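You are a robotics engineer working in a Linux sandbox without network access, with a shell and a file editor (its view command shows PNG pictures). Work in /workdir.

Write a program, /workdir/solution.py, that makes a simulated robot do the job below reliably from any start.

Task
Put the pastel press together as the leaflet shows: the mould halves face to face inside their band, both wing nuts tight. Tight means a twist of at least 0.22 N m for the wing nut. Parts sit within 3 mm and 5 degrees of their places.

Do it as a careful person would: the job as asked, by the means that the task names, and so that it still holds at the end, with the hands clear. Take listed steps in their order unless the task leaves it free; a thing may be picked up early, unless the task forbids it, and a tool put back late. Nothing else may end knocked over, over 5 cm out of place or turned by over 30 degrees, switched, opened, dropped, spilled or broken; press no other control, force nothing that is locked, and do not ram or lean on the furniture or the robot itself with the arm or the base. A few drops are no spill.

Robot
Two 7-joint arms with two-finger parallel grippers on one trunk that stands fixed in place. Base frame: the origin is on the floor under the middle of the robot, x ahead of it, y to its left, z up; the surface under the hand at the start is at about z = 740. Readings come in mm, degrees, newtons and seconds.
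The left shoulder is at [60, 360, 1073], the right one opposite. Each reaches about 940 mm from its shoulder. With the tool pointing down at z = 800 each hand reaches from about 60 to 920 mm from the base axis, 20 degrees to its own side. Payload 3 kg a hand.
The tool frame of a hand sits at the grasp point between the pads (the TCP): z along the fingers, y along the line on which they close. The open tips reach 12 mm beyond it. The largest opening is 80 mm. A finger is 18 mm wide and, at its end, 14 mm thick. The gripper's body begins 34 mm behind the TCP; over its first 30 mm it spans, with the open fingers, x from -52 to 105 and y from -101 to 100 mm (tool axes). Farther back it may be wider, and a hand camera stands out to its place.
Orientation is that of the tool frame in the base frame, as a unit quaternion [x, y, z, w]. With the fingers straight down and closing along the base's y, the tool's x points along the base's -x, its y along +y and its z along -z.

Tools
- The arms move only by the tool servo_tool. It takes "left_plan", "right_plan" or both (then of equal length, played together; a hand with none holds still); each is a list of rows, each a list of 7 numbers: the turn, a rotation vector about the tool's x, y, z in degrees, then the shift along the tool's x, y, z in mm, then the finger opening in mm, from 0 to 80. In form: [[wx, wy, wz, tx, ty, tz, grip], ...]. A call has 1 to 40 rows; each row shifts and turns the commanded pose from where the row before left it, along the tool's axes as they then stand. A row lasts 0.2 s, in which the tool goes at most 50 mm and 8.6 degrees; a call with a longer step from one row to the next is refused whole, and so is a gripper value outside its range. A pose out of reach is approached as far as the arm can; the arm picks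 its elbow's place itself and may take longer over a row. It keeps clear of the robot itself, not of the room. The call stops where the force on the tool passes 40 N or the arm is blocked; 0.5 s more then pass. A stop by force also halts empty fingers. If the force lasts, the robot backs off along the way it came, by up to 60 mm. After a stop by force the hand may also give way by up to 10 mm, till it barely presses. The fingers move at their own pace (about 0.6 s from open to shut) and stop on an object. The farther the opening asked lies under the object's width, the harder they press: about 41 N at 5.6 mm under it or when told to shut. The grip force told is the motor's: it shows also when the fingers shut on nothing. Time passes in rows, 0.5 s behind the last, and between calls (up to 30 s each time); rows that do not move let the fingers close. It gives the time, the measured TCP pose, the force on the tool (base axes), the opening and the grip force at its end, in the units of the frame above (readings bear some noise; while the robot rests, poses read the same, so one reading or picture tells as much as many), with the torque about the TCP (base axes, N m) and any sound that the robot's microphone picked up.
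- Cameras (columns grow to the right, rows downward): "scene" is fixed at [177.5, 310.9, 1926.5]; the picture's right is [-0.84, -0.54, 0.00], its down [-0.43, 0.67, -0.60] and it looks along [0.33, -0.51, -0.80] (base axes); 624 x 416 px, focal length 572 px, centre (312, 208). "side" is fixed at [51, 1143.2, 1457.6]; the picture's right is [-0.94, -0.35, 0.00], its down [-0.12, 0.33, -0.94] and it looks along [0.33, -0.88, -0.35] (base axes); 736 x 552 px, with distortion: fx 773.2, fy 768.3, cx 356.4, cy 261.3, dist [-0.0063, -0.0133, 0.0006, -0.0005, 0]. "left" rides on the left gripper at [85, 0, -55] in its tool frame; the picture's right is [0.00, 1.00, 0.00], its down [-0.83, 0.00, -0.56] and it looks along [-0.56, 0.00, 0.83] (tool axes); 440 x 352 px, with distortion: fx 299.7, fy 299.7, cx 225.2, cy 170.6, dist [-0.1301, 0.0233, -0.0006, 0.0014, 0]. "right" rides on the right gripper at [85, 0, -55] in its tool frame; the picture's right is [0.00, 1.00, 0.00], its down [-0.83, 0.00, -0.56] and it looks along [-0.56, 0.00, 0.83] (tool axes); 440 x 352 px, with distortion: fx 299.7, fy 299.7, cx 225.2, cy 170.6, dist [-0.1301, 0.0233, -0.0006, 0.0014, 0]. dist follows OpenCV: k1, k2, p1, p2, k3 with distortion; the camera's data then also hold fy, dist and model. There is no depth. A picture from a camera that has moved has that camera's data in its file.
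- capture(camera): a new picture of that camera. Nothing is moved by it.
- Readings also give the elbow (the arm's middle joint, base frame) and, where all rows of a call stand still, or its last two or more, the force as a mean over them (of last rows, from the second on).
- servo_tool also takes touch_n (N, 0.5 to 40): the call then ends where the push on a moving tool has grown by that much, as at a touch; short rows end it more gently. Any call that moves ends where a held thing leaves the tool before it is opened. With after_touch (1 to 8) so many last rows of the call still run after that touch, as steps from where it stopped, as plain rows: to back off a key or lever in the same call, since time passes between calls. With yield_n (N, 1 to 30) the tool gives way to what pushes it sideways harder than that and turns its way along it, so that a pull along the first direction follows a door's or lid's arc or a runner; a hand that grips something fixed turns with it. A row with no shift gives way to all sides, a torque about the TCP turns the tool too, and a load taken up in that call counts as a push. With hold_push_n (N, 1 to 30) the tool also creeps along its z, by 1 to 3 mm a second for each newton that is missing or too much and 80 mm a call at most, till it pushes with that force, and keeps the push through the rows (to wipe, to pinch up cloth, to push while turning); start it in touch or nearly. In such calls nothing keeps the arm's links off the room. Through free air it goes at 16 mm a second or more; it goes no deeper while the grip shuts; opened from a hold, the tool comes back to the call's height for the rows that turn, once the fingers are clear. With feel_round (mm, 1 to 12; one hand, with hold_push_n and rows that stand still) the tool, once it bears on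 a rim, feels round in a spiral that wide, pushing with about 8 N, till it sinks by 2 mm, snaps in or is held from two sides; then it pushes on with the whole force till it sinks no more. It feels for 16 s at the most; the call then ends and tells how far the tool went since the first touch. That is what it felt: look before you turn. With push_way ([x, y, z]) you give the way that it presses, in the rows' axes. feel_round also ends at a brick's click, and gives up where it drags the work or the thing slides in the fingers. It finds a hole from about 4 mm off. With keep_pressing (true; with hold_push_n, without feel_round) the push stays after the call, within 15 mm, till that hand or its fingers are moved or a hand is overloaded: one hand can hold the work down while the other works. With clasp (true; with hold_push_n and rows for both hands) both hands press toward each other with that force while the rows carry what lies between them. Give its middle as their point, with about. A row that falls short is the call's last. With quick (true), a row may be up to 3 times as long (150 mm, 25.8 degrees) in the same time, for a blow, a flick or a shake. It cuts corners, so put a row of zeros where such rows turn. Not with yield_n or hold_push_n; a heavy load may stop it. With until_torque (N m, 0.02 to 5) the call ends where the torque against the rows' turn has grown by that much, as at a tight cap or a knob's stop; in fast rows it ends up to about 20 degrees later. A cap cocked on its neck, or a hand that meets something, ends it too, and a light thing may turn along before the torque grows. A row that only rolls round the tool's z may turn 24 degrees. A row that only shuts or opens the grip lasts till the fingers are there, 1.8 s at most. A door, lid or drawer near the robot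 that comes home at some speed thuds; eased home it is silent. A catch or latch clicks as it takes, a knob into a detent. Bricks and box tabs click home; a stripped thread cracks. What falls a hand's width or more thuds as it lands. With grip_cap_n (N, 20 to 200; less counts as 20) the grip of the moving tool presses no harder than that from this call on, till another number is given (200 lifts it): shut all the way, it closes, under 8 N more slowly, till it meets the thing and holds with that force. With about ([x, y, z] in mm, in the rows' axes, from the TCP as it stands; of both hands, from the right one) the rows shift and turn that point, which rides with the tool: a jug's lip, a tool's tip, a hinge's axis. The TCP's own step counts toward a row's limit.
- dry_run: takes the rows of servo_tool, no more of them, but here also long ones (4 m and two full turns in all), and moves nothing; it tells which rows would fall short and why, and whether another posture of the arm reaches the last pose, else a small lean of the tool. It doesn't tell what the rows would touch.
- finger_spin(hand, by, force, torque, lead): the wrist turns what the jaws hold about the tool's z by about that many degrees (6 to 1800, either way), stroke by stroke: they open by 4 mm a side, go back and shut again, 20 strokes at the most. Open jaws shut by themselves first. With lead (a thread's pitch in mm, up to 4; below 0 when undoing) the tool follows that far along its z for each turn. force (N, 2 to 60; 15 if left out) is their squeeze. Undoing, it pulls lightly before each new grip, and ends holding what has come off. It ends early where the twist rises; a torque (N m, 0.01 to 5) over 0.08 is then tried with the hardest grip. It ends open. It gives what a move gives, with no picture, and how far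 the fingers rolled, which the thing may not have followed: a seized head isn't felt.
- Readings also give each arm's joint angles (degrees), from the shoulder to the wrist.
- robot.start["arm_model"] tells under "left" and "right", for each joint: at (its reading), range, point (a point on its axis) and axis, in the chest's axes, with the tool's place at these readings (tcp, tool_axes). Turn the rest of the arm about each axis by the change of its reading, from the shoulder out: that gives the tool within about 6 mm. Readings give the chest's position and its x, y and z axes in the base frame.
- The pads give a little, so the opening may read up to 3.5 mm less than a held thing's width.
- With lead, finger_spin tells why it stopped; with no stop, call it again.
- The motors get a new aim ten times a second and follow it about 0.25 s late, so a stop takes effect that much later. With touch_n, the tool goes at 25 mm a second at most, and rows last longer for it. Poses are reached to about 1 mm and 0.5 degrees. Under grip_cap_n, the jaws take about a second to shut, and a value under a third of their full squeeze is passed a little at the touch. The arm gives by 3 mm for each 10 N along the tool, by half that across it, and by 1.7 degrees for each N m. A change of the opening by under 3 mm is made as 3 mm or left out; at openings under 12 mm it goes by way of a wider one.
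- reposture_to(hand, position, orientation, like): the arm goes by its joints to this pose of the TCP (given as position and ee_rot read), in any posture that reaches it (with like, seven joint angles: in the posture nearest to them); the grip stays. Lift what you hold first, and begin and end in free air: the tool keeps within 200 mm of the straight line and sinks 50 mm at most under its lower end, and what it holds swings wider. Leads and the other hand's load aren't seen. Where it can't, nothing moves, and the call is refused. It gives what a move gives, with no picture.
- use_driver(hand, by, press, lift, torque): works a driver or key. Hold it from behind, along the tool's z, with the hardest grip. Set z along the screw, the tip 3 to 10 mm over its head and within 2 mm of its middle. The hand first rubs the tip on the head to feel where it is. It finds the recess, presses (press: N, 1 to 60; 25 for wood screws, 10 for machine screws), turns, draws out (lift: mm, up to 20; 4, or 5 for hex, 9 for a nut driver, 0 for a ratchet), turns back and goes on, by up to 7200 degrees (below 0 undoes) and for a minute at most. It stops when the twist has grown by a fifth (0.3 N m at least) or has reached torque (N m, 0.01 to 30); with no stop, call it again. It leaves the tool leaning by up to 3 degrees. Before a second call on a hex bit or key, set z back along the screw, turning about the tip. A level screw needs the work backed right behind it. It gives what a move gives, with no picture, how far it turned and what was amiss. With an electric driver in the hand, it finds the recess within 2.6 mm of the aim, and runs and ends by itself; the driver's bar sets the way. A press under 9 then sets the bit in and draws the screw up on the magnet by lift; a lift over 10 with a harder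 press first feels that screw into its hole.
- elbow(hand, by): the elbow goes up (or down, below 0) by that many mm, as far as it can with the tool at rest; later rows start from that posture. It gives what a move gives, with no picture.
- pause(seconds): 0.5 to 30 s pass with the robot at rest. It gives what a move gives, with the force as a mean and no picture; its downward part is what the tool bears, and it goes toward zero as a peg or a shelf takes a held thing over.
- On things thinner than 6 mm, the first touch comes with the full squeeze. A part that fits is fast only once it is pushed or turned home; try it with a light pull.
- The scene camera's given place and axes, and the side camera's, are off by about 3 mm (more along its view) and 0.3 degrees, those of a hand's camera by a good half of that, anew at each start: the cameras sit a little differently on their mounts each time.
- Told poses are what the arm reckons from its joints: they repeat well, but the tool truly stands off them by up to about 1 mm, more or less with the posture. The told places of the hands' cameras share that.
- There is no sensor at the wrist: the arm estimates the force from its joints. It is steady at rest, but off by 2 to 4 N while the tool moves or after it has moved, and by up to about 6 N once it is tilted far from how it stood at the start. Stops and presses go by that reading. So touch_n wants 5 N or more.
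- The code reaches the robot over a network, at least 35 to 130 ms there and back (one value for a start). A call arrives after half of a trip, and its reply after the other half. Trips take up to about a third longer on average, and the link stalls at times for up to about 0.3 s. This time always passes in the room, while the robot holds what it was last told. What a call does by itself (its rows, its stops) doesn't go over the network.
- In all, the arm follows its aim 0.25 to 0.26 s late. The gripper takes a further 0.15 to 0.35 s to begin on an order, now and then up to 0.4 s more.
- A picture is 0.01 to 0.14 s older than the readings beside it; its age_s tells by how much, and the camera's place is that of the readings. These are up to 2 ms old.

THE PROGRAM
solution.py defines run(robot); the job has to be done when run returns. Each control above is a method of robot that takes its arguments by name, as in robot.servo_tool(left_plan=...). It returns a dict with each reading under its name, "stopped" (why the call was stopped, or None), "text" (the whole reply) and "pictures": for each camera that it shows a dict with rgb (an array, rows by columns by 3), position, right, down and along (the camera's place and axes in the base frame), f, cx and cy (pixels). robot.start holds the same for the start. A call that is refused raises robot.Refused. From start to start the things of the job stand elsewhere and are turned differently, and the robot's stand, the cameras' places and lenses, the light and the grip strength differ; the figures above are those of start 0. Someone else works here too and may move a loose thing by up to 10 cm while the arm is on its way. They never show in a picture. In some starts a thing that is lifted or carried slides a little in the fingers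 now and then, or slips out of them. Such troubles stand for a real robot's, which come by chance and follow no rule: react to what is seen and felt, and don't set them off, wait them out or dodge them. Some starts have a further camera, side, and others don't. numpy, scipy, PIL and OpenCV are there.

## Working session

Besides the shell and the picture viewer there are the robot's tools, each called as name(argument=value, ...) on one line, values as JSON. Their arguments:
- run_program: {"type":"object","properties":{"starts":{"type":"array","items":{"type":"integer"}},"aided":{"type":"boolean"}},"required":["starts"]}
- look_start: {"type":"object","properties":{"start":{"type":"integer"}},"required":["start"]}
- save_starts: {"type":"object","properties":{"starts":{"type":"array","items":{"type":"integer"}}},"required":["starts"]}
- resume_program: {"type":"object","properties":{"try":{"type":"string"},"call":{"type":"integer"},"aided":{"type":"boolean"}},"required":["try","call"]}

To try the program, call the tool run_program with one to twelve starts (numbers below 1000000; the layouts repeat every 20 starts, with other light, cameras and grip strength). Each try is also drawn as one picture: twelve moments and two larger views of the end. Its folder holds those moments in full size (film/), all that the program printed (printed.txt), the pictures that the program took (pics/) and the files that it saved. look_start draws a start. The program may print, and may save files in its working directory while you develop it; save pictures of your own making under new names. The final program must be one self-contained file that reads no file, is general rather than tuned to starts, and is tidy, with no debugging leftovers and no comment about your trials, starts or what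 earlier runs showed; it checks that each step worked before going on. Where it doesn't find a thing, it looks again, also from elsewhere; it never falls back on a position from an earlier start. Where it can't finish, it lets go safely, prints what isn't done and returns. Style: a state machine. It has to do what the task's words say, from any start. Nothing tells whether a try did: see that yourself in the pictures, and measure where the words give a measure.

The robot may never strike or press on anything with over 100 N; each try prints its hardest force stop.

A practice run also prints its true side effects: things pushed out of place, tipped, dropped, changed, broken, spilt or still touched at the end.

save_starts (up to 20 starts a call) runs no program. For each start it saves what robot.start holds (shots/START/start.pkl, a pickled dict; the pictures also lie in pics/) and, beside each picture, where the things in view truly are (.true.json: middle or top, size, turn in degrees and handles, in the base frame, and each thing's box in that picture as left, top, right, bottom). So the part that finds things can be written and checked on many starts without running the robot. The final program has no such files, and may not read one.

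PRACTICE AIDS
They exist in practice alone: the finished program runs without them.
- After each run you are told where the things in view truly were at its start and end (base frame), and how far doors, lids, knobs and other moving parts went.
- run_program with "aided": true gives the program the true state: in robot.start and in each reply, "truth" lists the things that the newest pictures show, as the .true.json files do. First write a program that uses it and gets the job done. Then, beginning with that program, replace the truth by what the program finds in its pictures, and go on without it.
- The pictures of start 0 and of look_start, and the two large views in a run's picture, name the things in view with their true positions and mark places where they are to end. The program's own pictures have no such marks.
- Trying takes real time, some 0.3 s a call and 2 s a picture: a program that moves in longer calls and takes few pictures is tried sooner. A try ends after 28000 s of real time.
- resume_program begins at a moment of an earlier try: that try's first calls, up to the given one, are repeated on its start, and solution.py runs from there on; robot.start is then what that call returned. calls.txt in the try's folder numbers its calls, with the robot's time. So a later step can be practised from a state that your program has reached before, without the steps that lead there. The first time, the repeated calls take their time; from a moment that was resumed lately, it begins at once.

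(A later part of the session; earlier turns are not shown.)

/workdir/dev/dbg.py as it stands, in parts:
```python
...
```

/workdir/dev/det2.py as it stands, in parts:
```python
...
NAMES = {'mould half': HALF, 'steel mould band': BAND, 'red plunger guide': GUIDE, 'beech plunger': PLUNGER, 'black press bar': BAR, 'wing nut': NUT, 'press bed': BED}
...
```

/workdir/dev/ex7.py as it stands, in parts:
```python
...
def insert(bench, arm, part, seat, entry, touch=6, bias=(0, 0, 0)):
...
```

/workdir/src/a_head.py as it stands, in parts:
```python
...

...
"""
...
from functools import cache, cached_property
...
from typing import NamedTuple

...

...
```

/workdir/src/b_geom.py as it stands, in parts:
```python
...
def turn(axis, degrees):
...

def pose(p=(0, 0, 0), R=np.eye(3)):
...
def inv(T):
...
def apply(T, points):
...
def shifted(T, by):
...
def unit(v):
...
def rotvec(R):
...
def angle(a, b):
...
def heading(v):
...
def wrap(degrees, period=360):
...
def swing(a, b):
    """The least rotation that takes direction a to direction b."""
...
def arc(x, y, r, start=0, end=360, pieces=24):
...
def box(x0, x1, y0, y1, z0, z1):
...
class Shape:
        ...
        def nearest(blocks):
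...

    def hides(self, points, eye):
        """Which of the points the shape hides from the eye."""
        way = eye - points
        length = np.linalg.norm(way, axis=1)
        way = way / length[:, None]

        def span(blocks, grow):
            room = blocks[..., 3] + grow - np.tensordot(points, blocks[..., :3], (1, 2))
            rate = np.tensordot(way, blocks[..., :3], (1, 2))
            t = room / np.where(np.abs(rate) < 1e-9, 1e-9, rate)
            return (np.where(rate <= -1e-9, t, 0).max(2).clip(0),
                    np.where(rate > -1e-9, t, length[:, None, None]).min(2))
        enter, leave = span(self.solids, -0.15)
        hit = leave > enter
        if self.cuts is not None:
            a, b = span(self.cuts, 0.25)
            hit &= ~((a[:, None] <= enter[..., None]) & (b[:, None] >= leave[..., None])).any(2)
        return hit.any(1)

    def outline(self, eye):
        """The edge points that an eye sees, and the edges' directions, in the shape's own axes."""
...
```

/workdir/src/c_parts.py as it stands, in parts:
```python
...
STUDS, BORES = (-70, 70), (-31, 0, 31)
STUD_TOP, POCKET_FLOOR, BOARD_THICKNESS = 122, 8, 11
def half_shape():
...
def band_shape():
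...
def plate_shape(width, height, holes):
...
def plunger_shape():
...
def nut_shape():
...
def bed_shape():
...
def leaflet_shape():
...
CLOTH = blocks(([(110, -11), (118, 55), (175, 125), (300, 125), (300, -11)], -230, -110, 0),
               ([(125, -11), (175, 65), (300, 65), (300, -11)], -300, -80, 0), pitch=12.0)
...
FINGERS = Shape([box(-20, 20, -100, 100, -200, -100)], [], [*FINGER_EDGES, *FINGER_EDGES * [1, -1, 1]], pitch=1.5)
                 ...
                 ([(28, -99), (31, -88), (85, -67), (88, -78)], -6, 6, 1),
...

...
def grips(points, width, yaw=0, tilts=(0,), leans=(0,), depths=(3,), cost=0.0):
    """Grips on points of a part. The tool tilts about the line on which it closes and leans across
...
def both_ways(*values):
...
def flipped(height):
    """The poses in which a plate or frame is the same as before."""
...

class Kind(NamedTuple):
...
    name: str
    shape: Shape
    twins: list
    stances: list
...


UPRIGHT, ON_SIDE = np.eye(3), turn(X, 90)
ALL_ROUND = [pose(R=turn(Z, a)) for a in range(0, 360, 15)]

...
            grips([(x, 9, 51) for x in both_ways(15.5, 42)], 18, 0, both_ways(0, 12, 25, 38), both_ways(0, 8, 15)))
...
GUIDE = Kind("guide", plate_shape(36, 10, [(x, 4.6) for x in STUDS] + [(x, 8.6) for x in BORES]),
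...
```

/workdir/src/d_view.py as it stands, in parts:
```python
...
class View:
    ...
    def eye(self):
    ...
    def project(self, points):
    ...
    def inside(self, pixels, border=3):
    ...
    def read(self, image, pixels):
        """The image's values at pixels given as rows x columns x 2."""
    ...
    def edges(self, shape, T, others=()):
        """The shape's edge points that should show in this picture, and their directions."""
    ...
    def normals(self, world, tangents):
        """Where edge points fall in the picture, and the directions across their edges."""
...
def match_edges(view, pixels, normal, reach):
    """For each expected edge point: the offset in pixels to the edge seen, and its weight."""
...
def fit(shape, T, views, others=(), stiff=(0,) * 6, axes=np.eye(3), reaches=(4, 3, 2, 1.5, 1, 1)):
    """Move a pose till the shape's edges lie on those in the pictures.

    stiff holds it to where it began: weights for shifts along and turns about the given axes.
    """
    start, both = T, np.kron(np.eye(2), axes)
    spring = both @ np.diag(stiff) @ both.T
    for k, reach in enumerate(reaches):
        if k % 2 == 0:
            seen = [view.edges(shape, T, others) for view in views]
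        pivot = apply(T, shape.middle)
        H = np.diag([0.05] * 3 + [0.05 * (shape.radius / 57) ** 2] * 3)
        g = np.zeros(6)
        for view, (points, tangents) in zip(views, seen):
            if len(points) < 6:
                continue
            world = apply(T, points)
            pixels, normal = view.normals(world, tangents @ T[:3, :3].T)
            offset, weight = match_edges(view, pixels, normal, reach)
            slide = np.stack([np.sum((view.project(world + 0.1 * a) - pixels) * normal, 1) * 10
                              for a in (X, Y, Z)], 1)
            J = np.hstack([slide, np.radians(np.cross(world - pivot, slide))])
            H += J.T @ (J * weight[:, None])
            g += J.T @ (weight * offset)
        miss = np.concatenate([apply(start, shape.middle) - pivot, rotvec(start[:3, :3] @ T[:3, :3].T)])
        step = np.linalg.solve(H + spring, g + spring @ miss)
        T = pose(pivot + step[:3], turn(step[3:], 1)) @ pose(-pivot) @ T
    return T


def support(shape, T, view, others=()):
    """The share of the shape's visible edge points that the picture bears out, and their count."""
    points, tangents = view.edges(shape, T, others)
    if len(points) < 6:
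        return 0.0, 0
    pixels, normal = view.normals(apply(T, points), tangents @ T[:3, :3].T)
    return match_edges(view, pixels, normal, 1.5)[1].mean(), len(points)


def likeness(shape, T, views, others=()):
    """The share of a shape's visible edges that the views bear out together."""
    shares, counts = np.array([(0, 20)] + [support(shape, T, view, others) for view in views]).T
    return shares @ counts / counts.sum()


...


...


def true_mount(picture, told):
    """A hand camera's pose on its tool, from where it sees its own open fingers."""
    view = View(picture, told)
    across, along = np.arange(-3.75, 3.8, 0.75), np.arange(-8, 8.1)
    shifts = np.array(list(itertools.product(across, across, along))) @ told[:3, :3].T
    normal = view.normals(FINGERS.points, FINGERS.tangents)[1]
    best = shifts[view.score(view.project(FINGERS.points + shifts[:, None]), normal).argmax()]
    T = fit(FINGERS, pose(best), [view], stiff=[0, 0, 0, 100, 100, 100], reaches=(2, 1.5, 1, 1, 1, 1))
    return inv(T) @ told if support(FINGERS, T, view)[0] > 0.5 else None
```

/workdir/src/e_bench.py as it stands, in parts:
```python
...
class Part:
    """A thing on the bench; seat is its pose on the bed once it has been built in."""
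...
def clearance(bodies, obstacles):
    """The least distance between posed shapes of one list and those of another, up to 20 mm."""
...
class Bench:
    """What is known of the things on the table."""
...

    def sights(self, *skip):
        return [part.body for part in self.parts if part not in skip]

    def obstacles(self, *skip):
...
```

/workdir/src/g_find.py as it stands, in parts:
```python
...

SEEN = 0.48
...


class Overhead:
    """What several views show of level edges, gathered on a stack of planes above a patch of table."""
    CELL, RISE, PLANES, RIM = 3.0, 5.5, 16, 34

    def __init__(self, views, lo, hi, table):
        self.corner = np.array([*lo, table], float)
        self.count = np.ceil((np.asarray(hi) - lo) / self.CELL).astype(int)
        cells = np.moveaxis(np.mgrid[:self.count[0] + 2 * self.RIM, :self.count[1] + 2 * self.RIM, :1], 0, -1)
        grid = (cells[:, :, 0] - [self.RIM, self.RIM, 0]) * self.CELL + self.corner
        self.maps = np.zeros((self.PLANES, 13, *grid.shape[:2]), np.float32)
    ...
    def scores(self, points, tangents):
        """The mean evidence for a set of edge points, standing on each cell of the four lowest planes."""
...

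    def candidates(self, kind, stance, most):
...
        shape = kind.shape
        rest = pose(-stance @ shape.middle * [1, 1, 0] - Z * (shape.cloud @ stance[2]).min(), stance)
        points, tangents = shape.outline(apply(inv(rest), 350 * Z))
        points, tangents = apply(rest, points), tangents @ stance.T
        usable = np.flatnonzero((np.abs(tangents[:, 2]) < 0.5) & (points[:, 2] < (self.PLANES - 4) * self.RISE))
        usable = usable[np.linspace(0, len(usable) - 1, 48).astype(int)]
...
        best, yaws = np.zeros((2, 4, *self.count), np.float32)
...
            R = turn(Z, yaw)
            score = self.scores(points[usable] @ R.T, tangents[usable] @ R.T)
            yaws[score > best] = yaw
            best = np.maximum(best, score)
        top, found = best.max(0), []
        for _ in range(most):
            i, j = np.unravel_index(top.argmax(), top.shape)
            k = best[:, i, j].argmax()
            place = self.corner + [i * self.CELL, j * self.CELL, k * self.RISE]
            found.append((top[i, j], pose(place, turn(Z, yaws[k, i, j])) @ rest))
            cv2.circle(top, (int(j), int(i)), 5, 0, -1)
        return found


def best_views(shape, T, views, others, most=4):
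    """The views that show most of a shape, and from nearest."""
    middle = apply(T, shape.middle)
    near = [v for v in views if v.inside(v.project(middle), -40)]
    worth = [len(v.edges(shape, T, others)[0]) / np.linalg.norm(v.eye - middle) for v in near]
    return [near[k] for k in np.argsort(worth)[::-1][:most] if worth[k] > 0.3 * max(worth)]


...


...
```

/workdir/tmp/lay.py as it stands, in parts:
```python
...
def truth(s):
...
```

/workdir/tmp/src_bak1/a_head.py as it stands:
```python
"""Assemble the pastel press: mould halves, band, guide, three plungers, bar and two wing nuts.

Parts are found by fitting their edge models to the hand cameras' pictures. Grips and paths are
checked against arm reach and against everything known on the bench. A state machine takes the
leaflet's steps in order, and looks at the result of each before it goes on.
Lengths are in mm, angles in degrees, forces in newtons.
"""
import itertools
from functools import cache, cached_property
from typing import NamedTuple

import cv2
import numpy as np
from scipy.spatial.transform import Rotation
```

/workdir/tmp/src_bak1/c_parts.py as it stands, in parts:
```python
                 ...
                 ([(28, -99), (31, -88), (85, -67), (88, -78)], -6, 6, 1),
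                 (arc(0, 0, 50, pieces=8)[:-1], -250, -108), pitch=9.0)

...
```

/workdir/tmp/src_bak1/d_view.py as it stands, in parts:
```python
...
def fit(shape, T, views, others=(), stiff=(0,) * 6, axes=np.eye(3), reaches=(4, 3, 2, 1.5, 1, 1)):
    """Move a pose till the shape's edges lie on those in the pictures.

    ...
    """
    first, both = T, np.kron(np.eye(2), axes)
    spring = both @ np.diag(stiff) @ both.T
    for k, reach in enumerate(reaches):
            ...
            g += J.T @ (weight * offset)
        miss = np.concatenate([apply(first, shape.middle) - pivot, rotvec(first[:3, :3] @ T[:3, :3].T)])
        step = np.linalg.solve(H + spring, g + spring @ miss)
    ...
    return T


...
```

View /workdir/tmp/m.png

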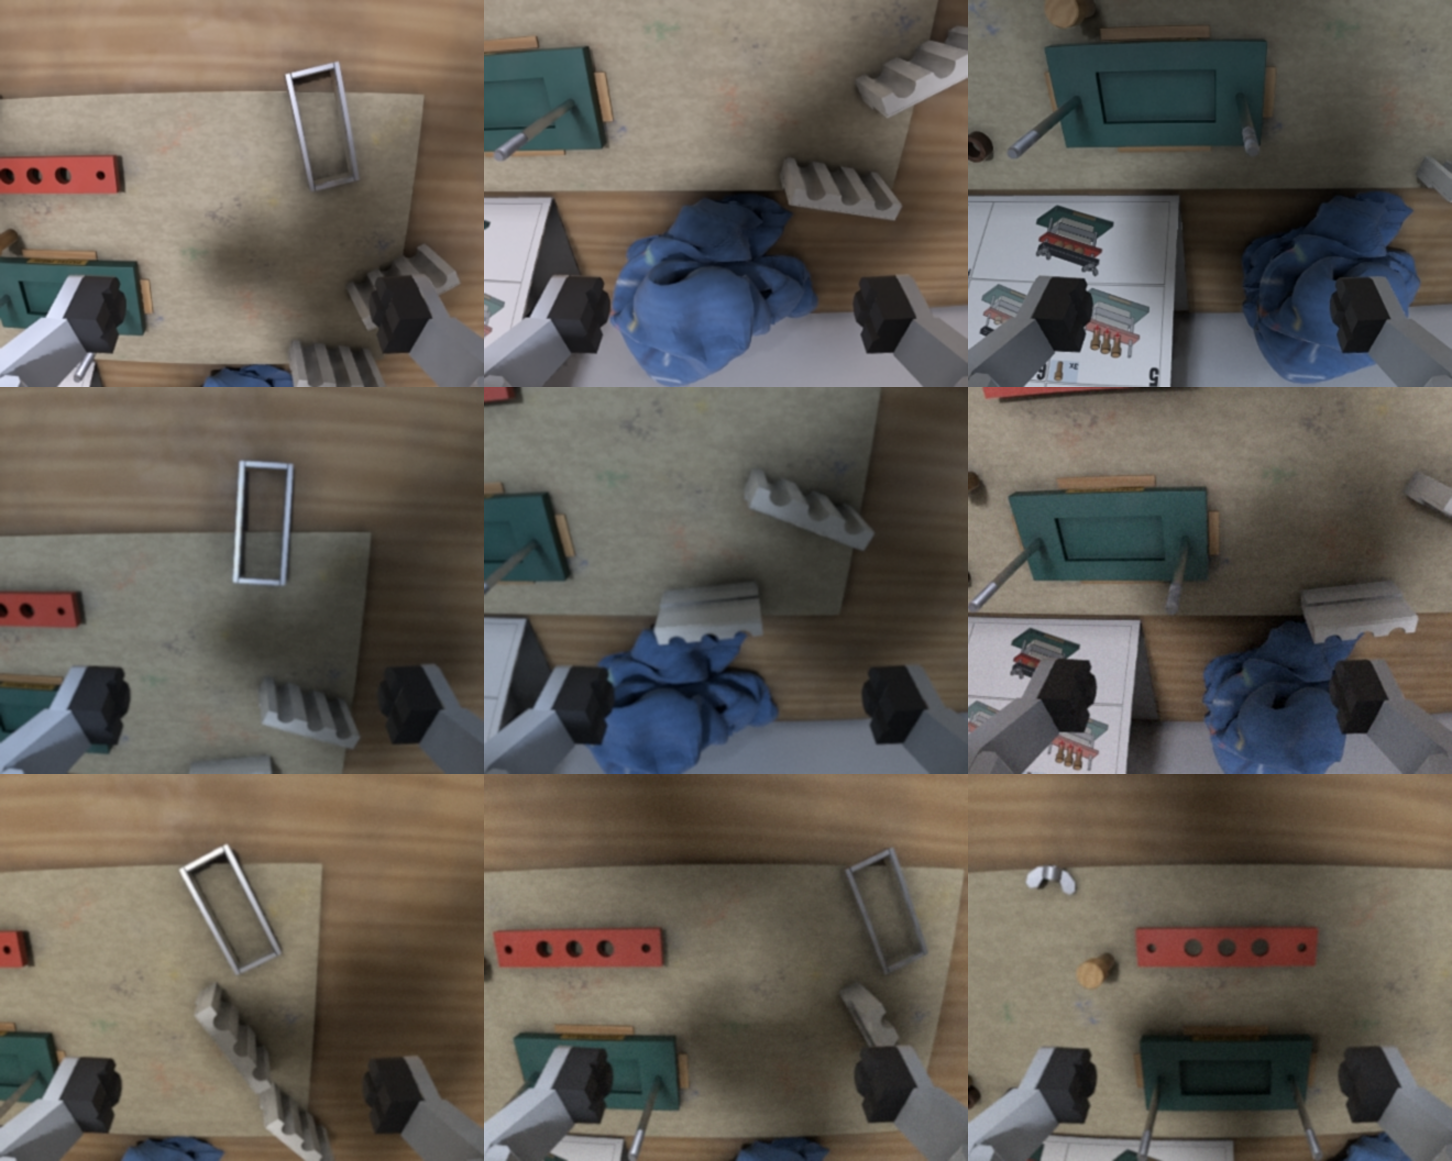

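```bash
cd /workdir && cp -r src tmp/src_bak1 && python3 - <<'E'
s=open('src/c_parts.py').read()
i=s.index('class Kind(NamedTuple):')
s=s[:i]+'''class Kind(NamedTuple):
    """A sort of part. Twins are the turns that leave it alike and stances the ways in which it may lie
    about. Seats are its poses in the press, which it first meets entry mm higher up. It is built in
    with one of its grips; spare grips only serve to move it or stand it up, with up to slack degrees
    left for it to rock upright by itself."""
    name: str
    shape: Shape
    twins: list
    stances: list
    seats: list = ()
    entry: float = 0
    grips: list = ()
    spare_grips: list = ()
    slack: float = 0


UPRIGHT, ON_SIDE = np.eye(3), turn(X, 90)
ALL_ROUND = [pose(R=turn(Z, a)) for a in range(0, 360, 15)]

BED = Kind("bed", bed_shape(), ALL_ROUND[::12], [UPRIGHT])
LEAFLET = Kind("leaflet", leaflet_shape(), [pose()], [UPRIGHT])
HALF = Kind("mould half", half_shape(), [pose()], [UPRIGHT],
            [pose([0, 0, POCKET_FLOOR], turn(Z, a)) for a in (180, 0)], 6,
            grips([(x, 9, 51) for x in both_ways(15.5)], 18, 0, both_ways(0, 10)),
            grips([(x, 9, 51) for x in both_ways(15.5, 42)], 18, 0, both_ways(0, 12, 25, 38), both_ways(0, 8, 15)))
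BAND = Kind("band", band_shape(), flipped(18), [UPRIGHT], [pose([0, 0, 34])], 34,
            grips([(x, 0, 11) for x in both_ways(0, 15, 25)], 47, 0, both_ways(0, 10), depths=(4, 7)),
            grips([(x, 0, 11) for x in both_ways(0, 20, 40)], 47, 0, both_ways(0, 15, 30), depths=(7, 10)))
GUIDE = Kind("guide", plate_shape(36, 10, [(x, 4.6) for x in STUDS] + [(x, 8.6) for x in BORES]),
             flipped(10), [UPRIGHT], [pose([0, 0, 68])], 54,
             grips([(x, 0, 5) for x in both_ways(0, 12, 24)], 36, 0, both_ways(0, 10), depths=(8, 9)),
             grips([(x, 0, 5) for x in both_ways(0, 20, 40)], 36, 0, both_ways(0, 15), depths=(9, 10)))
PLUNGER = Kind("plunger", plunger_shape(), ALL_ROUND[:12], [UPRIGHT, turn(X, 83)],
               [pose([x, 0, 44], turn(Z, 90)) for x in BORES], 34,
               grips([(0, 0, 42)], 24, 90, depths=(4, 7)),
               grips([(0, 0, 42)], 24, 90, both_ways(*range(0, 121, 8)), depths=(6,)), 4)
BAR = Kind("bar", plate_shape(26, 14, [(x, 4.6) for x in STUDS]), flipped(14), [UPRIGHT], [pose([0, 0, 94])], 28,
           grips([(x, 0, 8) for x in both_ways(0, 12, 24)], 26, 0, both_ways(0, 10), depths=(6, 8)),
           grips([(x, 0, 8) for x in both_ways(0, 20, 40)], 26, 0, both_ways(0, 15), depths=(8, 10)))
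# A nut on its side rests on one wing, so the fingertips have to graze the ground to catch it.
NUT = Kind("wing nut", nut_shape(), ALL_ROUND[::12], [UPRIGHT, ON_SIDE @ turn(Z, 17), ON_SIDE @ turn(Z, -17)],
           [pose([x, 0, 108], turn(Z, 110)) for x in STUDS], 14,
           grips([(0, 0, 16)], 43, 90, depths=(0, 4, 8))[::2],
           [g for tilt, depth in ((65, 5.1), (60, 5.6), (70, 4.7), (80, 3.6), (90, 2.2))
            for g in grips([(0, 0, 15.7)], 43, 90, both_ways(tilt), depths=(depth,), cost=abs(tilt - 65) / 2)], 22)
KIT = [HALF, BAND, GUIDE, PLUNGER, BAR, NUT]
'''
s=s.replace('''                 (arc(0, 0, 50, pieces=8)[:-1], -250, -108), pitch=9.0)''','''                 (arc(0, 0, 50, pieces=8)[:-1], -160, -108),
                 (arc(0, 0, 70, pieces=8)[:-1], -270, -160), pitch=9.0)''')
open('src/c_parts.py','w').write(s)

s=open('src/d_view.py').read()
s=s.replace('''    return match_edges(view, pixels, normal, 1.5)[1].mean(), len(points)



''','''    return match_edges(view, pixels, normal, 1.5)[1].mean(), len(points)


def likeness(shape, T, views, others=()):
    """The share of a shape's visible edges that the views bear out together."""
    shares, counts = np.array([(0, 20)] + [support(shape, T, view, others) for view in views]).T
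    return shares @ counts / counts.sum()


def lattice(reaches, step, axes=np.eye(3)):
    """Shifts on a grid that reaches so far along each of the axes."""
    lines = [step * np.arange(-round(r / step), round(r / step) + 1) for r in reaches]
    return np.array(list(itertools.product(*lines))) @ axes.T


def seek(shape, T, views, others, shifts, turns, **hold):
    """Try a pose with all shifts and turns, and fit the likeliest. Gives the likeness and the pose."""
    pivot, tried = apply(T, shape.middle), []
    for R in turns:
        guess, total = pose(pivot, R) @ pose(-pivot) @ T, np.zeros(len(shifts))
        for view in views:
            points, tangents = view.edges(shape, guess, others)
            if len(points) >= 6:
                few = slice(None, None, len(points) // 100 + 1)
                world = apply(guess, points[few])
                normal = view.normals(world, tangents[few] @ guess[:3, :3].T)[1]
                total += view.score(view.project(world + shifts[:, None]), normal)
        tried.append((total.max(), shifted(guess, shifts[total.argmax()])))
    starts = [T] + [guess for _, guess in sorted(tried, key=first, reverse=True)[:3]]
    fits = [fit(shape, start, views, others, **hold) for start in starts]
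    return max(((likeness(shape, F, views, others) + 0.03 * (F is fits[0]), F) for F in fits), key=first)


''')
s=s.replace('''    first, both = T, np.kron''','''    start, both = T, np.kron''').replace('apply(first, shape.middle) - pivot, rotvec(first[:3, :3]','apply(start, shape.middle) - pivot, rotvec(start[:3, :3]')
open('src/d_view.py','w').write(s)

s=open('src/a_head.py').read()
s=s.replace("from typing import NamedTuple","from operator import itemgetter\nfrom typing import NamedTuple").rstrip()+"\n\nfirst = itemgetter(0)\n"
open('src/a_head.py','w').write(s)

s=open('src/g_find.py').read()
s=s[:s.index('    def candidates(')]+'''    def candidates(self, kind, stance, most):
        """The likeliest poses of a part in one stance, each with its score."""
        shape = kind.shape
        rest = pose(-stance @ shape.middle * [1, 1, 0] - Z * (shape.cloud @ stance[2]).min(), stance)
        points, tangents = shape.outline(apply(inv(rest), 350 * Z))
        points, tangents = apply(rest, points), tangents @ stance.T
        usable = np.flatnonzero((np.abs(tangents[:, 2]) < 0.5) & (points[:, 2] < (self.PLANES - 4) * self.RISE))
        usable = usable[np.linspace(0, len(usable) - 1, 48).astype(int)]
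        spins = [heading(T[:, 0]) % 360 for T in kind.twins[1:] if T[2, 2] > 0 and stance is UPRIGHT]
        best, yaws = np.zeros((2, 4, *self.count), np.float32)
        for yaw in np.arange(0, min(spins, default=360), min(15, 260 / shape.radius)):
            R = turn(Z, yaw)
            score = self.scores(points[usable] @ R.T, tangents[usable] @ R.T)
            yaws[score > best] = yaw
            best = np.maximum(best, score)
        top, found = best.max(0), []
        for _ in range(most):
            i, j = np.unravel_index(top.argmax(), top.shape)
            k = best[:, i, j].argmax()
            place = self.corner + [i * self.CELL, j * self.CELL, k * self.RISE]
            found.append((top[i, j], pose(place, turn(Z, yaws[k, i, j])) @ rest))
            cv2.circle(top, (int(j), int(i)), 5, 0, -1)
        return found


def best_views(shape, T, views, others, most=4):
    """The views that show most of a shape, and from nearest."""
    middle = apply(T, shape.middle)
    near = [v for v in views if v.inside(v.project(middle), -40)]
    worth = [len(v.edges(shape, T, others)[0]) / np.linalg.norm(v.eye - middle) for v in near]
    return [near[k] for k in np.argsort(worth)[::-1][:most] if worth[k] > 0.3 * max(worth)]


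def wobbles(kind, T):
    """The turns by which a part that leans on something may differ from a guess."""
    if kind is NUT:
        side = unit(np.cross(Z, T[:3, 2])) if T[2, 2] < 0.9 else T[:3, 0]
        return [turn(side, a) @ turn(T[:3, 2], b) for a in both_ways(0, 15, 30, 45) for b in both_ways(0, 17, 34)]
    return [turn(T[:3, 0], a) @ turn(T[:3, 1], b) for a in both_ways(0, 9, 18) for b in both_ways(0, 4, 8, 12)]


def confirmed(kind, guess, views, others):
    """The fitted pose near a guess, with its likeness."""
    views = best_views(kind.shape, guess, views, others)
    T = fit(kind.shape, guess, views, others)
    like = likeness(kind.shape, T, views, others)
    if 0.33 < like < 0.66:
        return seek(kind.shape, T, views, others, lattice((3, 3, 4.5), 1.5), wobbles(kind, T))
    return like, T


def find_bed(overhead, views):
    """The bed, with its y pointing away from the robot."""
    guesses = overhead.candidates(BED, UPRIGHT, 4)
    like, T = max((confirmed(BED, guess, views, ()) for _, guess in guesses), key=first)
    if like < SEEN:
        return None
    T = pose(T[:3, 3], turn(Z, wrap(heading(T[:3, 0]) + 90, 180) - 90))
    return Part(BED, fit(BED.shape, T, best_views(BED.shape, T, views, ()), stiff=STAYS_LEVEL))


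def find_leaflet(bench, views):
    """The leaflet, which stands behind the board."""
    guess = bench.bed.pose @ pose([180, 116, -BOARD_THICKNESS])
    shifts = lattice((90, 14, 0), 2, guess[:3, :3])
    turns = [turn(Z, a) for a in both_ways(0, 1, 2, 3)]
    return Part(LEAFLET, seek(LEAFLET.shape, guess, views, bench.sights(), shifts, turns, stiff=RESTS)[1])


def find_parts(bench, overhead, views, kind, count):
    """Add up to so many parts of a kind to the bench, where nothing else is known to be."""
    def vacant(T):
        return clearance([(kind.shape, T)], [(CLOTH, bench.bed.pose)] + bench.sights()) > -5

    guesses = sorted((c for stance in kind.stances for c in overhead.candidates(kind, stance, 40)), key=first)
    tried = itertools.islice((T for _, T in reversed(guesses) if vacant(T)), 10 + 2 * count)
    found = []
    for like, T in sorted((confirmed(kind, T, views, bench.sights()) for T in tried), key=first, reverse=True):
        print('   cand', kind.name, round(like, 2), apply(T, kind.shape.middle).round(), vacant(T)) if DEBUG else 0
        if like > SEEN and len(found) < count and vacant(T):
            found.append(Part(kind, T))
            bench.parts.append(found[-1])
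    return found
'''
s=s.replace('''
class Overhead:''','''
SEEN = 0.48
STAYS_LEVEL, RESTS = (0, 0, 0, 3000, 3000, 0), (0, 0, 50, 3000, 3000, 0)
DEBUG = False


class Overhead:''',1)
open('src/g_find.py','w').write(s)
E
cat > dev/det3.py <<'E'
import sys; sys.path.insert(0,'/workdir/dev')
from det2 import *
import det2
for s in map(int,sys.argv[1:]):
    TR=[t for t in truth(s%20) if t['name'] in NAMES]
    vs=views(s); t0=time.time(); O=Overhead(vs,(430,-780),(920,260),740)
    B=Bench(); B.bed=find_bed(O,vs); B.parts.append(B.bed); L=find_leaflet(B,vs)
    lt=[t for t in truth(s%20) if 'leaflet' in t['name']]
    r=f"{s} bed {B.bed.pose[:3,3]} leaf {likeness(LEAFLET.shape,L.pose,vs):.2f} "+(f"{apply(L.pose,[0,96.5,0])[:2]-lt[0]['centre'][:2]}" if lt else '')+'\n   '
    B.parts.append(L)
    for kind in [GUIDE,HALF,BAND,BAR,PLUNGER,NUT]:
        F=find_parts(B,O,vs,kind,len(kind.seats)+1)
        for p in F:
            d=min([(np.linalg.norm(p.middle-t['centre']),t['tilt']) for t in TR if NAMES[t['name']] is kind] or [(999,0)])
            o=B.sights(p); l=likeness(kind.shape,p.pose,best_views(kind.shape,p.pose,vs,o),o); tl=angle(p.pose[:3,2],Z)
            r+=f" {kind.name[:4]} {l*100:.0f}"+(f"/{d[0]:.0f}" if d[0]<8 else f"FALSE{p.middle.round()}")+(f"(t{tl:.0f}:{d[1]})" if abs(tl-d[1])>3 else '')
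        if len(F)<len(kind.seats): r+=f' MISSING {kind.name}'
        for p in F[len(kind.seats):]: B.parts.remove(p)
    print(r,round(time.time()-t0),'s',flush=True)
    pickle.dump([(p.kind.name,p.pose) for p in B.parts],open(f'tmp/found{s}.pkl','wb'))
E
export OMP_NUM_THREADS=1 OPENBLAS_NUM_THREADS=1; (python3 dev/det3.py 203 205 208 209 210 217 > tmp/o1 2>&1 &  python3 dev/det3.py 211 212 213 214 215 218 > tmp/o2 2>&1; wait); cat tmp/o1 tmp/o2
```

```text
203 bed [ 783.51 -249.32  752.06] leaf 0.76 
    guid 65/1(t6:0) guid 48FALSE[ 639. -281.  764.](t3:0) moul 73/1 moul 74/1 band 65/2 bar 85/1 bar 61FALSE[ 750. -499.  759.] plun 71/3 plun 70/2 plun 68/2 plun 47FALSE[ 908. -590.  767.](t93:0) wing 73/1 wing 72/1 wing 71/1 29 s
205 bed [ 732.62 -248.8   751.26] leaf 0.55 
    guid 65/1(t9:0) guid 52FALSE[ 588. -218.  764.](t11:0) moul 71/1 moul 70/1 band 64/1(t13:0) band 48FALSE[591.  12. 752.](t15:0) bar 67/2 bar 59FALSE[ 707. -243.  743.](t27:0) plun 62/2 plun 56/2 plun 56/1 wing 54/1 wing 52/2(t102:90) wing 53/1 34 s
208 bed [ 731.96 -200.34  750.93] leaf 0.72 
    guid 80/1(t10:0) guid 59FALSE[ 588. -169.  764.](t10:0) moul 81/1 moul 79/1 band 73/1 band 55/5(t5:0) bar 81/1 bar 64FALSE[ 840. -497.  774.](t33:0) plun 72/2 plun 70/2 plun 61/2 wing 67/1 wing 66/1 30 s
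209 bed [ 733.6  -250.39  751.56] leaf 0.56 
    guid 81/1(t10:0) guid 33FALSE[ 591. -256.  757.](t10:0) moul 76/1 moul 64/1 moul 52FALSE[670.  80. 782.] band 73/1 band 50/8 bar 74/1 bar 55FALSE[ 501. -117.  759.](t18:0) plun 66/2 plun 68/2 plun 51/4 wing 68/1 wing 68/2 wing 67/2 33 s
210 bed [ 731.26 -199.17  749.91] leaf 0.67 
    guid 61/2(t10:0) moul 74/2 moul 71/2 band 64/3(t11:0) band 64/3(t13:0) bar 72/2(t4:0) bar 61FALSE[ 838. -500.  778.](t33:0) plun 65/2 plun 64/3 plun 63/2 wing 61/3 wing 61/3 wing 62/2 32 s
217 bed [ 732.2  -200.38  751.18] leaf 0.71 
    guid 79/1(t9:0) guid 55FALSE[ 587. -169.  765.](t10:0) moul 73/2 moul 72/2 moul 47FALSE[687.  46. 782.] band 72/2 bar 74/2 bar 62FALSE[ 493. -525.  757.] plun 71/2 plun 69/2 plun 64/1 wing 63/2 wing 61/2 wing 67/1 33 s
211 bed [ 732.43 -201.07  751.1 ] leaf 0.65 
    guid 68/1(t10:0) guid 49FALSE[ 588. -232.  763.](t11:0) moul 78/2 moul 72/2 moul 46FALSE[667.  89. 780.] band 75/2 band 46FALSE[ 591. -185.  733.](t19:8) bar 77/2 bar 58FALSE[ 695. -536.  759.] plun 70/2 plun 69/2 plun 51/1(t79:83) wing 70/2 wing 70/2 wing 66/2 33 s
212 bed [ 732.66 -199.93  751.98] leaf 0.68 
    guid 83/0(t10:0) guid 59FALSE[ 588. -169.  765.](t10:0) moul 78/1 moul 70/1 moul 51FALSE[811. 155. 781.] band 74/0 band 56FALSE[ 605. -198.  703.] bar 75/0 bar 66FALSE[ 672. -518.  758.] plun 70/2 plun 63/2 plun 62/2 wing 64/1 wing 63/1 wing 63/1 33 s
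213 bed [ 731.47 -198.62  750.82] leaf 0.70 
    guid 78/2(t10:0) guid 58FALSE[ 587. -168.  765.](t11:0) moul 82/1 moul 73/2 band 72/2 band 61FALSE[465.  66. 754.] bar 74/2 bar 64FALSE[ 849. -495.  737.](t56:0) plun 68/4 plun 60/3 plun 58/1 wing 69/1 wing 69/1 wing 61/2(t98:101) 28 s
214 bed [ 732.13 -300.5   751.29] leaf 0.67 
    guid 77/1(t11:0) guid 62FALSE[ 588. -270.  764.](t11:0) moul 72/1 moul 68/1 band 63/1 band 58FALSE[ 594. -292.  722.](t16:0) bar 59FALSE[ 710. -291.  740.](t7:18) bar 61FALSE[ 835. -582.  774.](t6:18) plun 70/2 plun 63/2 plun 57/1(t92:84) plun 45FALSE[ 595. -298.  739.](t118:0) wing 61/2 wing 60/1 wing 61/1 33 s
215 bed [ 732.79 -200.75  751.19] leaf 0.61 
    guid 79/1(t10:0) guid 57FALSE[ 588. -170.  765.](t11:0) moul 70/2 moul 67/1 moul 46FALSE[740. 173. 781.] band 59FALSE[ 611. -210.  673.](t13:0) band 69/1 bar 75/1(t4:0) bar 60FALSE[ 669. -485.  757.] plun 70/2 plun 69/2 plun 68/2 plun 46FALSE[ 594. -207.  744.](t61:0) wing 75/1 wing 75/1 wing 70/1 29 s
218 bed [ 783.13 -250.01  751.38] leaf 0.74 
    guid 61/1(t9:0) guid 28FALSE[ 645. -235.  750.](t30:0) moul 70/1 MISSING mould half band 67/1 bar 80/0 bar 66FALSE[ 726. -556.  759.] plun 71/2 plun 69/2 plun 67/2 wing 68/1 wing 70/1 wing 70/1 29 s
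```

```bash
cd /workdir && python3 - <<'E'
s=open('src/d_view.py').read()
i=s.index('def support('); j=s.index('def lattice(')
s=s[:i]+'''def likeness(shape, T, views, others=()):
    """The share of a shape's visible edges that the views bear out. Edges along the shape's length
    and the rest count alike, so that a few long straight lines don't pass for it."""
    borne, count = np.zeros(2), np.full(2, 8.0)
    for view in views:
        points, tangents = view.edges(shape, T, others)
        if len(points) >= 6:
            pixels, normal = view.normals(apply(T, points), tangents @ T[:3, :3].T)
            lengthwise = (np.abs(tangents[:, 0]) > 0.9).astype(int)
            borne += np.bincount(lengthwise, match_edges(view, pixels, normal, 1.5)[1], 2)
            count += np.bincount(lengthwise, minlength=2)
    return min(borne.sum() / count.sum(), 1.15 * borne[0] / count[0])


'''+s[j:]
s=s.replace("support(FINGERS, T, view)[0] > 0.5","likeness(FINGERS, T, [view]) > 0.45")
s=s.replace('''Edges along the shape's length
    and the rest count alike, so that a few long straight lines don't pass for it."""''','''It can't much exceed the share
    of the edges across its length, so that a few long straight lines don't pass for a part."""''')
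open('src/d_view.py','w').write(s)

s=open('src/b_geom.py').read()
s=s.replace('''    def hides(self''','''    def encloses(self, points):
        """The share of the points that lie in the shape's bounding box."""
        return np.all((points > self.cloud.min(0) - 1) & (points < self.cloud.max(0) + 1), 1).mean()

    def hides(self''',1)
open('src/b_geom.py','w').write(s)

s=open('src/g_find.py').read()
i=s.index('def confirmed('); j=s.index('def find_bed(')
s=s[:i]+'''def squared(kind, T):
    """The pose put into the nearest of the kind's stances, about its middle."""
    ups = [(stance @ twin[:3, :3])[2] for stance in kind.stances for twin in kind.twins]
    if kind is PLUNGER:
        across = unit(T[2, :3] * [1, 1, 0])
        ups = [up[2] * Z + np.hypot(*up[:2]) * across for up in ups]
    up = max(ups, key=lambda up: up @ T[2, :3])
    pivot = apply(T, kind.shape.middle)
    return pose(pivot, swing(T[:3, :3] @ up, Z)) @ pose(-pivot) @ T


def confirmed(kind, guess, views, others):
    """The fitted pose near a guess, with its likeness. It is askew only where that clearly fits better."""
    views = best_views(kind.shape, guess, views, others)

    def square_fit(T):
        T = fit(kind.shape, squared(kind, T), views, others, STAYS_LEVEL)
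        return likeness(kind.shape, T, views, others), T
    square = square_fit(guess)
    if not 0.25 < square[0] < 0.72:
        return square
    like, T = seek(kind.shape, square[1], views, others, lattice((3, 3, 4.5), 1.5), wobbles(kind, square[1]))
    square = max(square, square_fit(T), key=first)
    return (like, T) if like > square[0] + 0.1 else square


'''+s[j:]
i=s.index('    def vacant(T):'); j=s.index('    guesses = sorted((c for stance')
s=s[:i]+'''    def vacant(T):
        cloud = apply(T, kind.shape.cloud)
        shared = any(part.kind.shape.encloses(apply(inv(part.pose), cloud)) > 0.3 for part in bench.loose())
        return not shared and -7 < clearance([(kind.shape, T)], bench.obstacles()) < 6

'''+s[j:]
open('src/g_find.py','w').write(s)

s=open('src/e_bench.py').read()
s=s.replace('''    def sights(self''','''    def loose(self, *kinds):
        """The parts of these kinds, or of any, that are not built in yet."""
        return [part for part in self.parts if part.seat is None and part.kind in (kinds or KIT)]

    def sights(self''',1)
open('src/e_bench.py','w').write(s)
E
sed -i 's/for kind in \[GUIDE,HALF,BAND,BAR,PLUNGER,NUT\]/for kind in KIT/' dev/det3.py
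export OMP_NUM_THREADS=1 OPENBLAS_NUM_THREADS=1; (python3 dev/det3.py 203 205 208 209 210 217 > tmp/o1 2>&1 &  python3 dev/det3.py 211 212 213 214 215 218 > tmp/o2 2>&1; wait); cat tmp/o1 tmp/o2 | grep -v " bed \["
```

```text
    moul 73/1 moul 73/1 band 65/2 band 63FALSE[ 786. -248.  751.] guid 43FALSE[ 819. -243.  752.](t20:0) guid 63/1 plun 70/2 plun 69/2 plun 68/3 plun 54FALSE[ 803. -330.  759.](t99:0) bar 83/1 wing 72/1 wing 74/1 36 s
    moul 71/1 moul 70/2 band 62/1 guid 63/1 plun 59/1 plun 57/2 plun 55/1 bar 62/2 bar 51FALSE[ 765. -243.  756.](t3:0) wing 51/1 wing 50/2 38 s
    moul 81/1 moul 79/1 band 81FALSE[ 735. -199.  749.](t7:0) band 73/1 guid 69/1 plun 73/2 plun 71/2 plun 62/3 bar 82/1 bar 69FALSE[ 764. -206.  757.] wing 67/1 wing 68/2 34 s
    moul 76/1 moul 62/1 band 71/1 band 53FALSE[ 735. -251.  754.] guid 68/1 plun 67/2 plun 66/2 plun 51/3 bar 73FALSE[ 766. -256.  758.] bar 74/1 wing 69/1 wing 68/2 37 s
    moul 74/2 moul 71/2 band 67FALSE[ 734. -199.  748.](t8:0) band 63/1 guid 55/2 plun 65/2 plun 64/3 plun 63/2 bar 72/3 bar 50FALSE[ 763. -194.  756.](t6:0) wing 63/2 wing 60/2 32 s
    moul 74/2 moul 71/2 band 72/2 guid 76/1(t9:0) plun 71/2 plun 70/2 plun 63/1 bar 74/2 bar 51FALSE[ 764. -206.  758.](t0:7) wing 66/1 wing 65/2 37 s
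    moul 78/2 moul 72/2 band 72/2 band 51FALSE[ 735. -202.  751.](t0:8) guid 63/1 plun 69/2 plun 69/2 plun 50/1 bar 77/2 bar 44FALSE[ 706. -194.  747.] wing 70/2 wing 66/2 38 s
    moul 78/1 moul 70/1 band 74/0 band 57FALSE[ 733. -199.  757.](t0:11) guid 69/1 plun 69/2 plun 62/2 plun 61/2 bar 80/0 wing 64/1 wing 63/1 35 s
    moul 82/1 moul 74/1 band 66/2 band 53FALSE[ 733. -197.  752.](t0:7) guid 67/2 plun 67/4 plun 60/3 plun 58/2 bar 72/2 wing 70/1 wing 61/2(t97:101) 30 s
    moul 73/1 moul 68/1 band 67/1 band 54FALSE[ 735. -299.  749.](t6:0) guid 65/1 plun 69/2 plun 63/2 plun 58/2 bar 65FALSE[ 768. -294.  749.](t6:18) bar 73/1 wing 61/2 wing 61/2 35 s
    moul 71/2 moul 67/1 band 70/1 band 58FALSE[ 734. -203.  753.] guid 68/1 plun 69/2 plun 67/2 plun 67/1 bar 78/1 wing 75/1 wing 70/1 35 s
    moul 70/1 MISSING mould half band 66FALSE[ 786. -249.  750.](t6:10) band 62/1 guid 61/0 plun 70/2 plun 69/1 plun 67/2 bar 80/0 bar 71FALSE[ 754. -244.  752.](t35:0) wing 71/1 wing 69/1 36 s
```

```bash
cd /workdir && python3 - <<'E'
s=open('src/g_find.py').read()
s=s.replace("shared = any(part.kind.shape.encloses(apply(inv(part.pose), cloud)) > 0.3 for part in bench.loose())","shared = any(p.kind.shape.encloses(apply(inv(p.pose), cloud)) > 0.3 for p in [bench.bed] + bench.loose())")
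open('src/g_find.py','w').write(s)
E
cat > tmp/x.py <<'E'
import sys; sys.path.insert(0,'/workdir/dev')
from det2 import *
vs=views(218); O=Overhead(vs,(430,-780),(920,260),740)
B=Bench(); B.bed=find_bed(O,vs); B.parts.append(B.bed); B.parts.append(find_leaflet(B,vs))
R=turn(Z,97); T=pose(np.array([853,-12,781])-R@HALF.shape.middle,R)
print(confirmed(HALF,T,vs,B.sights()), clearance([(HALF.shape,T)],B.obstacles()))
for k,(sc,G) in enumerate(O.candidates(HALF,UPRIGHT,40)):
    c=clearance([(HALF.shape,G)],B.obstacles())
    if c>-7: print(k,round(sc,3),apply(G,HALF.shape.middle).round(),round(heading(G[:,0])),round(c))
E
python3 tmp/x.py
```

```text
(np.float64(0.6169188546119765), array([[ -0.12,  -0.99,  -0.  , 863.73],
       [  0.99,  -0.12,   0.  , -10.9 ],
       [ -0.  ,  -0.  ,   1.  , 751.  ],
       [  0.  ,   0.  ,   0.  ,   1.  ]])) -0.39185797059359345
0 0.404 [748.  69. 781.] -110 0
1 0.354 [ 550. -138.  770.] -92 0
2 0.352 [ 550. -162.  770.] -88 0
3 0.349 [550. -96. 770.] -88 0
4 0.348 [550. -78. 770.] -88 0
5 0.347 [ 550. -183.  770.] -92 0
6 0.345 [ 547. -117.  776.] -88 3
7 0.344 [ 550. -411.  770.] -92 0
8 0.343 [ 550. -507.  770.] -92 0
9 0.343 [ 550. -432.  770.] -92 0
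10 0.343 [ 640. -240.  770.] -92 -6
11 0.341 [550. -57. 770.] -88 0
12 0.341 [ 550. -489.  770.] -92 0
13 0.341 [ 550. -468.  770.] -92 0
14 0.341 [ 550. -201.  770.] -92 0
15 0.338 [ 550. -228.  770.] -92 0
16 0.337 [ 550. -531.  770.] -88 0
17 0.335 [ 550. -450.  770.] -92 0
18 0.335 [ 637. -264.  776.] -92 -5
19 0.334 [ 547. -243.  781.] -92 3
20 0.332 [ 601. -255.  781.] -88 0
21 0.332 [853. -12. 781.] 98 0
23 0.329 [ 550. -267.  770.] -92 0
24 0.327 [ 550. -549.  770.] -88 0
25 0.327 [ 604. -234.  770.] -92 -5
26 0.326 [ 619. -255.  770.] 89 -5
27 0.326 [ 604. -270.  770.] -92 -5
29 0.32 [550. -39. 770.] -88 0
30 0.318 [ 892. -540.  770.] 89 -3
31 0.316 [ 619. -225.  770.] 89 -5
32 0.315 [ 601. -219.  770.] -88 -5
33 0.315 [ 547. -291.  786.] -88 5
34 0.31 [ 550. -393.  770.] -88 0
36 0.308 [ 781. -252.  776.] -88 -7
38 0.307 [ 604. -288.  770.] -92 -5
```

```bash
cd /workdir && python3 - <<'E'
s=open('src/g_find.py').read()
s=s.replace('''        spins = [heading''','''        lengthwise = np.abs(tangents[usable] @ stance[:, 0]) > 0.9
        groups = [usable[lengthwise], usable[~lengthwise]] if lengthwise.mean() > 0.4 else [usable]
        spins = [heading''')
s=s.replace('''            score = self.scores(points[usable] @ R.T, tangents[usable] @ R.T)
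''','''            score = np.prod([self.scores(points[g] @ R.T, tangents[g] @ R.T).clip(0) for g in groups], 0)
''')
open('src/g_find.py','w').write(s)
E
python3 tmp/x.py | sed -n 5,10p
export OMP_NUM_THREADS=1 OPENBLAS_NUM_THREADS=1; (python3 dev/det3.py 203 205 208 209 210 217 > tmp/o1 2>&1 &  python3 dev/det3.py 211 212 213 214 215 218 > tmp/o2 2>&1; wait); cat tmp/o1 tmp/o2 | grep -v " bed \["
```

```text
0 0.15 [748.  69. 781.] -110 0
1 0.109 [850. -12. 781.] 98 0
2 0.081 [ 628. -264.  781.] -92 -6
4 0.077 [ 634. -285.  770.] -92 -6
7 0.07 [ 634. -240.  770.] -92 -6
9 0.068 [739.  42. 781.] -110 0
    moul 73/1 moul 73/1 band 65/2 guid 64FALSE[ 812. -243.  757.](t18:0) guid 63/1 plun 70/2 plun 69/2 plun 68/3 bar 83/1 wing 72/1 wing 74/1 41 s
    moul 71/1 moul 70/2 band 62/1 guid 63/1 plun 59/1 plun 57/2 plun 55/1 bar 64/1 bar 53FALSE[ 771. -243.  746.] wing 51/1 wing 50/2 39 s
    moul 81/1 moul 79/1 band 73/1 guid 69/1 plun 73/2 plun 71/2 plun 62/3 bar 82/1 wing 67/1 wing 68/2 35 s
    moul 76/1 moul 62/1 band 71/1 guid 68/1 plun 67/2 plun 66/2 plun 51/3 bar 74/1 wing 69/1 wing 68/2 34 s
    moul 74/2 moul 71/2 band 63/1 guid 55/2 plun 65/2 plun 64/3 plun 63/2 bar 72/3 wing 63/2 wing 60/2 32 s
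    moul 74/2 moul 71/2 band 62/3(t13:9) guid 76/1(t9:0) plun 71/2 plun 70/2 plun 63/1 bar 74/2 bar 50FALSE[ 767. -197.  752.](t0:7) wing 66/1 wing 65/2 37 s
    moul 78/2 moul 72/2 band 72/2 guid 63/1 plun 69/2 plun 69/2 plun 50/1 bar 77/2 bar 44FALSE[ 706. -194.  747.] wing 70/2 wing 66/2 38 s
    moul 78/1 moul 70/1 band 74/0 guid 69/1 plun 69/2 plun 62/2 plun 61/2 bar 80/0 wing 63/1 MISSING wing nut 35 s
    moul 82/1 moul 74/1 band 66/2 guid 67/2 plun 67/4 plun 60/3 plun 58/2 bar 72/2 wing 70/1 wing 61/2(t97:101) 32 s
    moul 73/1 moul 66/1 band 67/1 guid 65/1 plun 69/2 plun 63/2 plun 58/2 bar 65FALSE[ 768. -294.  749.](t6:18) bar 73/1 wing 61/2 wing 61/2 34 s
    moul 71/2 moul 67/1 band 70/1 guid 68/1 plun 69/2 plun 67/2 plun 67/1 bar 78/1 wing 75/1 wing 70/1 38 s
    moul 70/1 moul 62/0 band 62/1 band 49FALSE[ 761. -215.  745.](t0:10) guid 61/0 plun 70/2 plun 69/1 plun 67/2 bar 80/0 bar 71FALSE[ 817. -256.  755.] wing 71/1 wing 69/1 47 s
```

```bash
cd /workdir && python3 - <<'E'
s=open('src/g_find.py').read()
s=s.replace("if lengthwise.mean() > 0.4 else [usable]","if shape.radius > 45 else [usable]")
open('src/g_find.py','w').write(s)
s=open('src/b_geom.py').read()
s=s.replace("(points > self.cloud.min(0) - 1) & (points < self.cloud.max(0) + 1)","(points > self.cloud.min(0) * [1, 1, 0] - 2) & (points < self.cloud.max(0) + 2)")
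open('src/b_geom.py','w').write(s)
E
export OMP_NUM_THREADS=1 OPENBLAS_NUM_THREADS=1; (python3 dev/det3.py 203 205 208 209 210 217 > tmp/o1 2>&1 &  python3 dev/det3.py 211 212 213 214 215 218 > tmp/o2 2>&1; wait); cat tmp/o1 tmp/o2 | grep -v " bed \[" | grep -E "FALSE|MISS"; python3 - <<'E'
import sys; sys.path.insert(0,'/workdir/tmp')
from lay import truth
for s in range(20):
    T=truth(s); c={}
    for t in T: c[t['name']]=c.get(t['name'],0)+1
    print(s,{k:v-c.get(k,0) for k,v in {'mould half':2,'steel mould band':1,'red plunger guide':1,'beech plunger':3,'black press bar':1,'wing nut':2,'press bed':1,'press leaflet':1}.items() if c.get(k,0)!=v},end=' ')
E
```

```text
    moul 73/1 moul 73/1 band 65/2 guid 63/1 plun 70/2 plun 69/2 plun 68/3 bar 83/1 bar 55FALSE[ 822. -244.  748.](t13:0) wing 72/1 wing 74/1 40 s
    moul 71/1 moul 70/2 band 62/1 guid 63/1 plun 59/1 plun 57/2 plun 55/1 bar 64/1 bar 53FALSE[ 771. -243.  746.] wing 51/1 wing 50/2 39 s
    moul 73/1 moul 66/1 band 67/1 guid 65/1 plun 69/2 plun 63/2 plun 58/2 bar 73/1 wing 67FALSE[ 595. -233.  750.](t132:90) wing 61/2 wing 61/2 34 s
0 {'press leaflet': 1} 1 {} 2 {'press leaflet': 1} 3 {'press leaflet': 1} 4 {'press leaflet': 1} 5 {'press leaflet': 1} 6 {'press leaflet': 1} 7 {'press leaflet': 1} 8 {'press leaflet': 1} 9 {'press leaflet': 1} 10 {'press leaflet': 1} 11 {'press leaflet': 1} 12 {'press leaflet': 1} 13 {'press leaflet': 1} 14 {'press leaflet': 1} 15 {'press leaflet': 1} 16 {'press leaflet': 1} 17 {'press leaflet': 1} 18 {'press bed': 1, 'press leaflet': 1} 19 {'press leaflet': 1} 
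```

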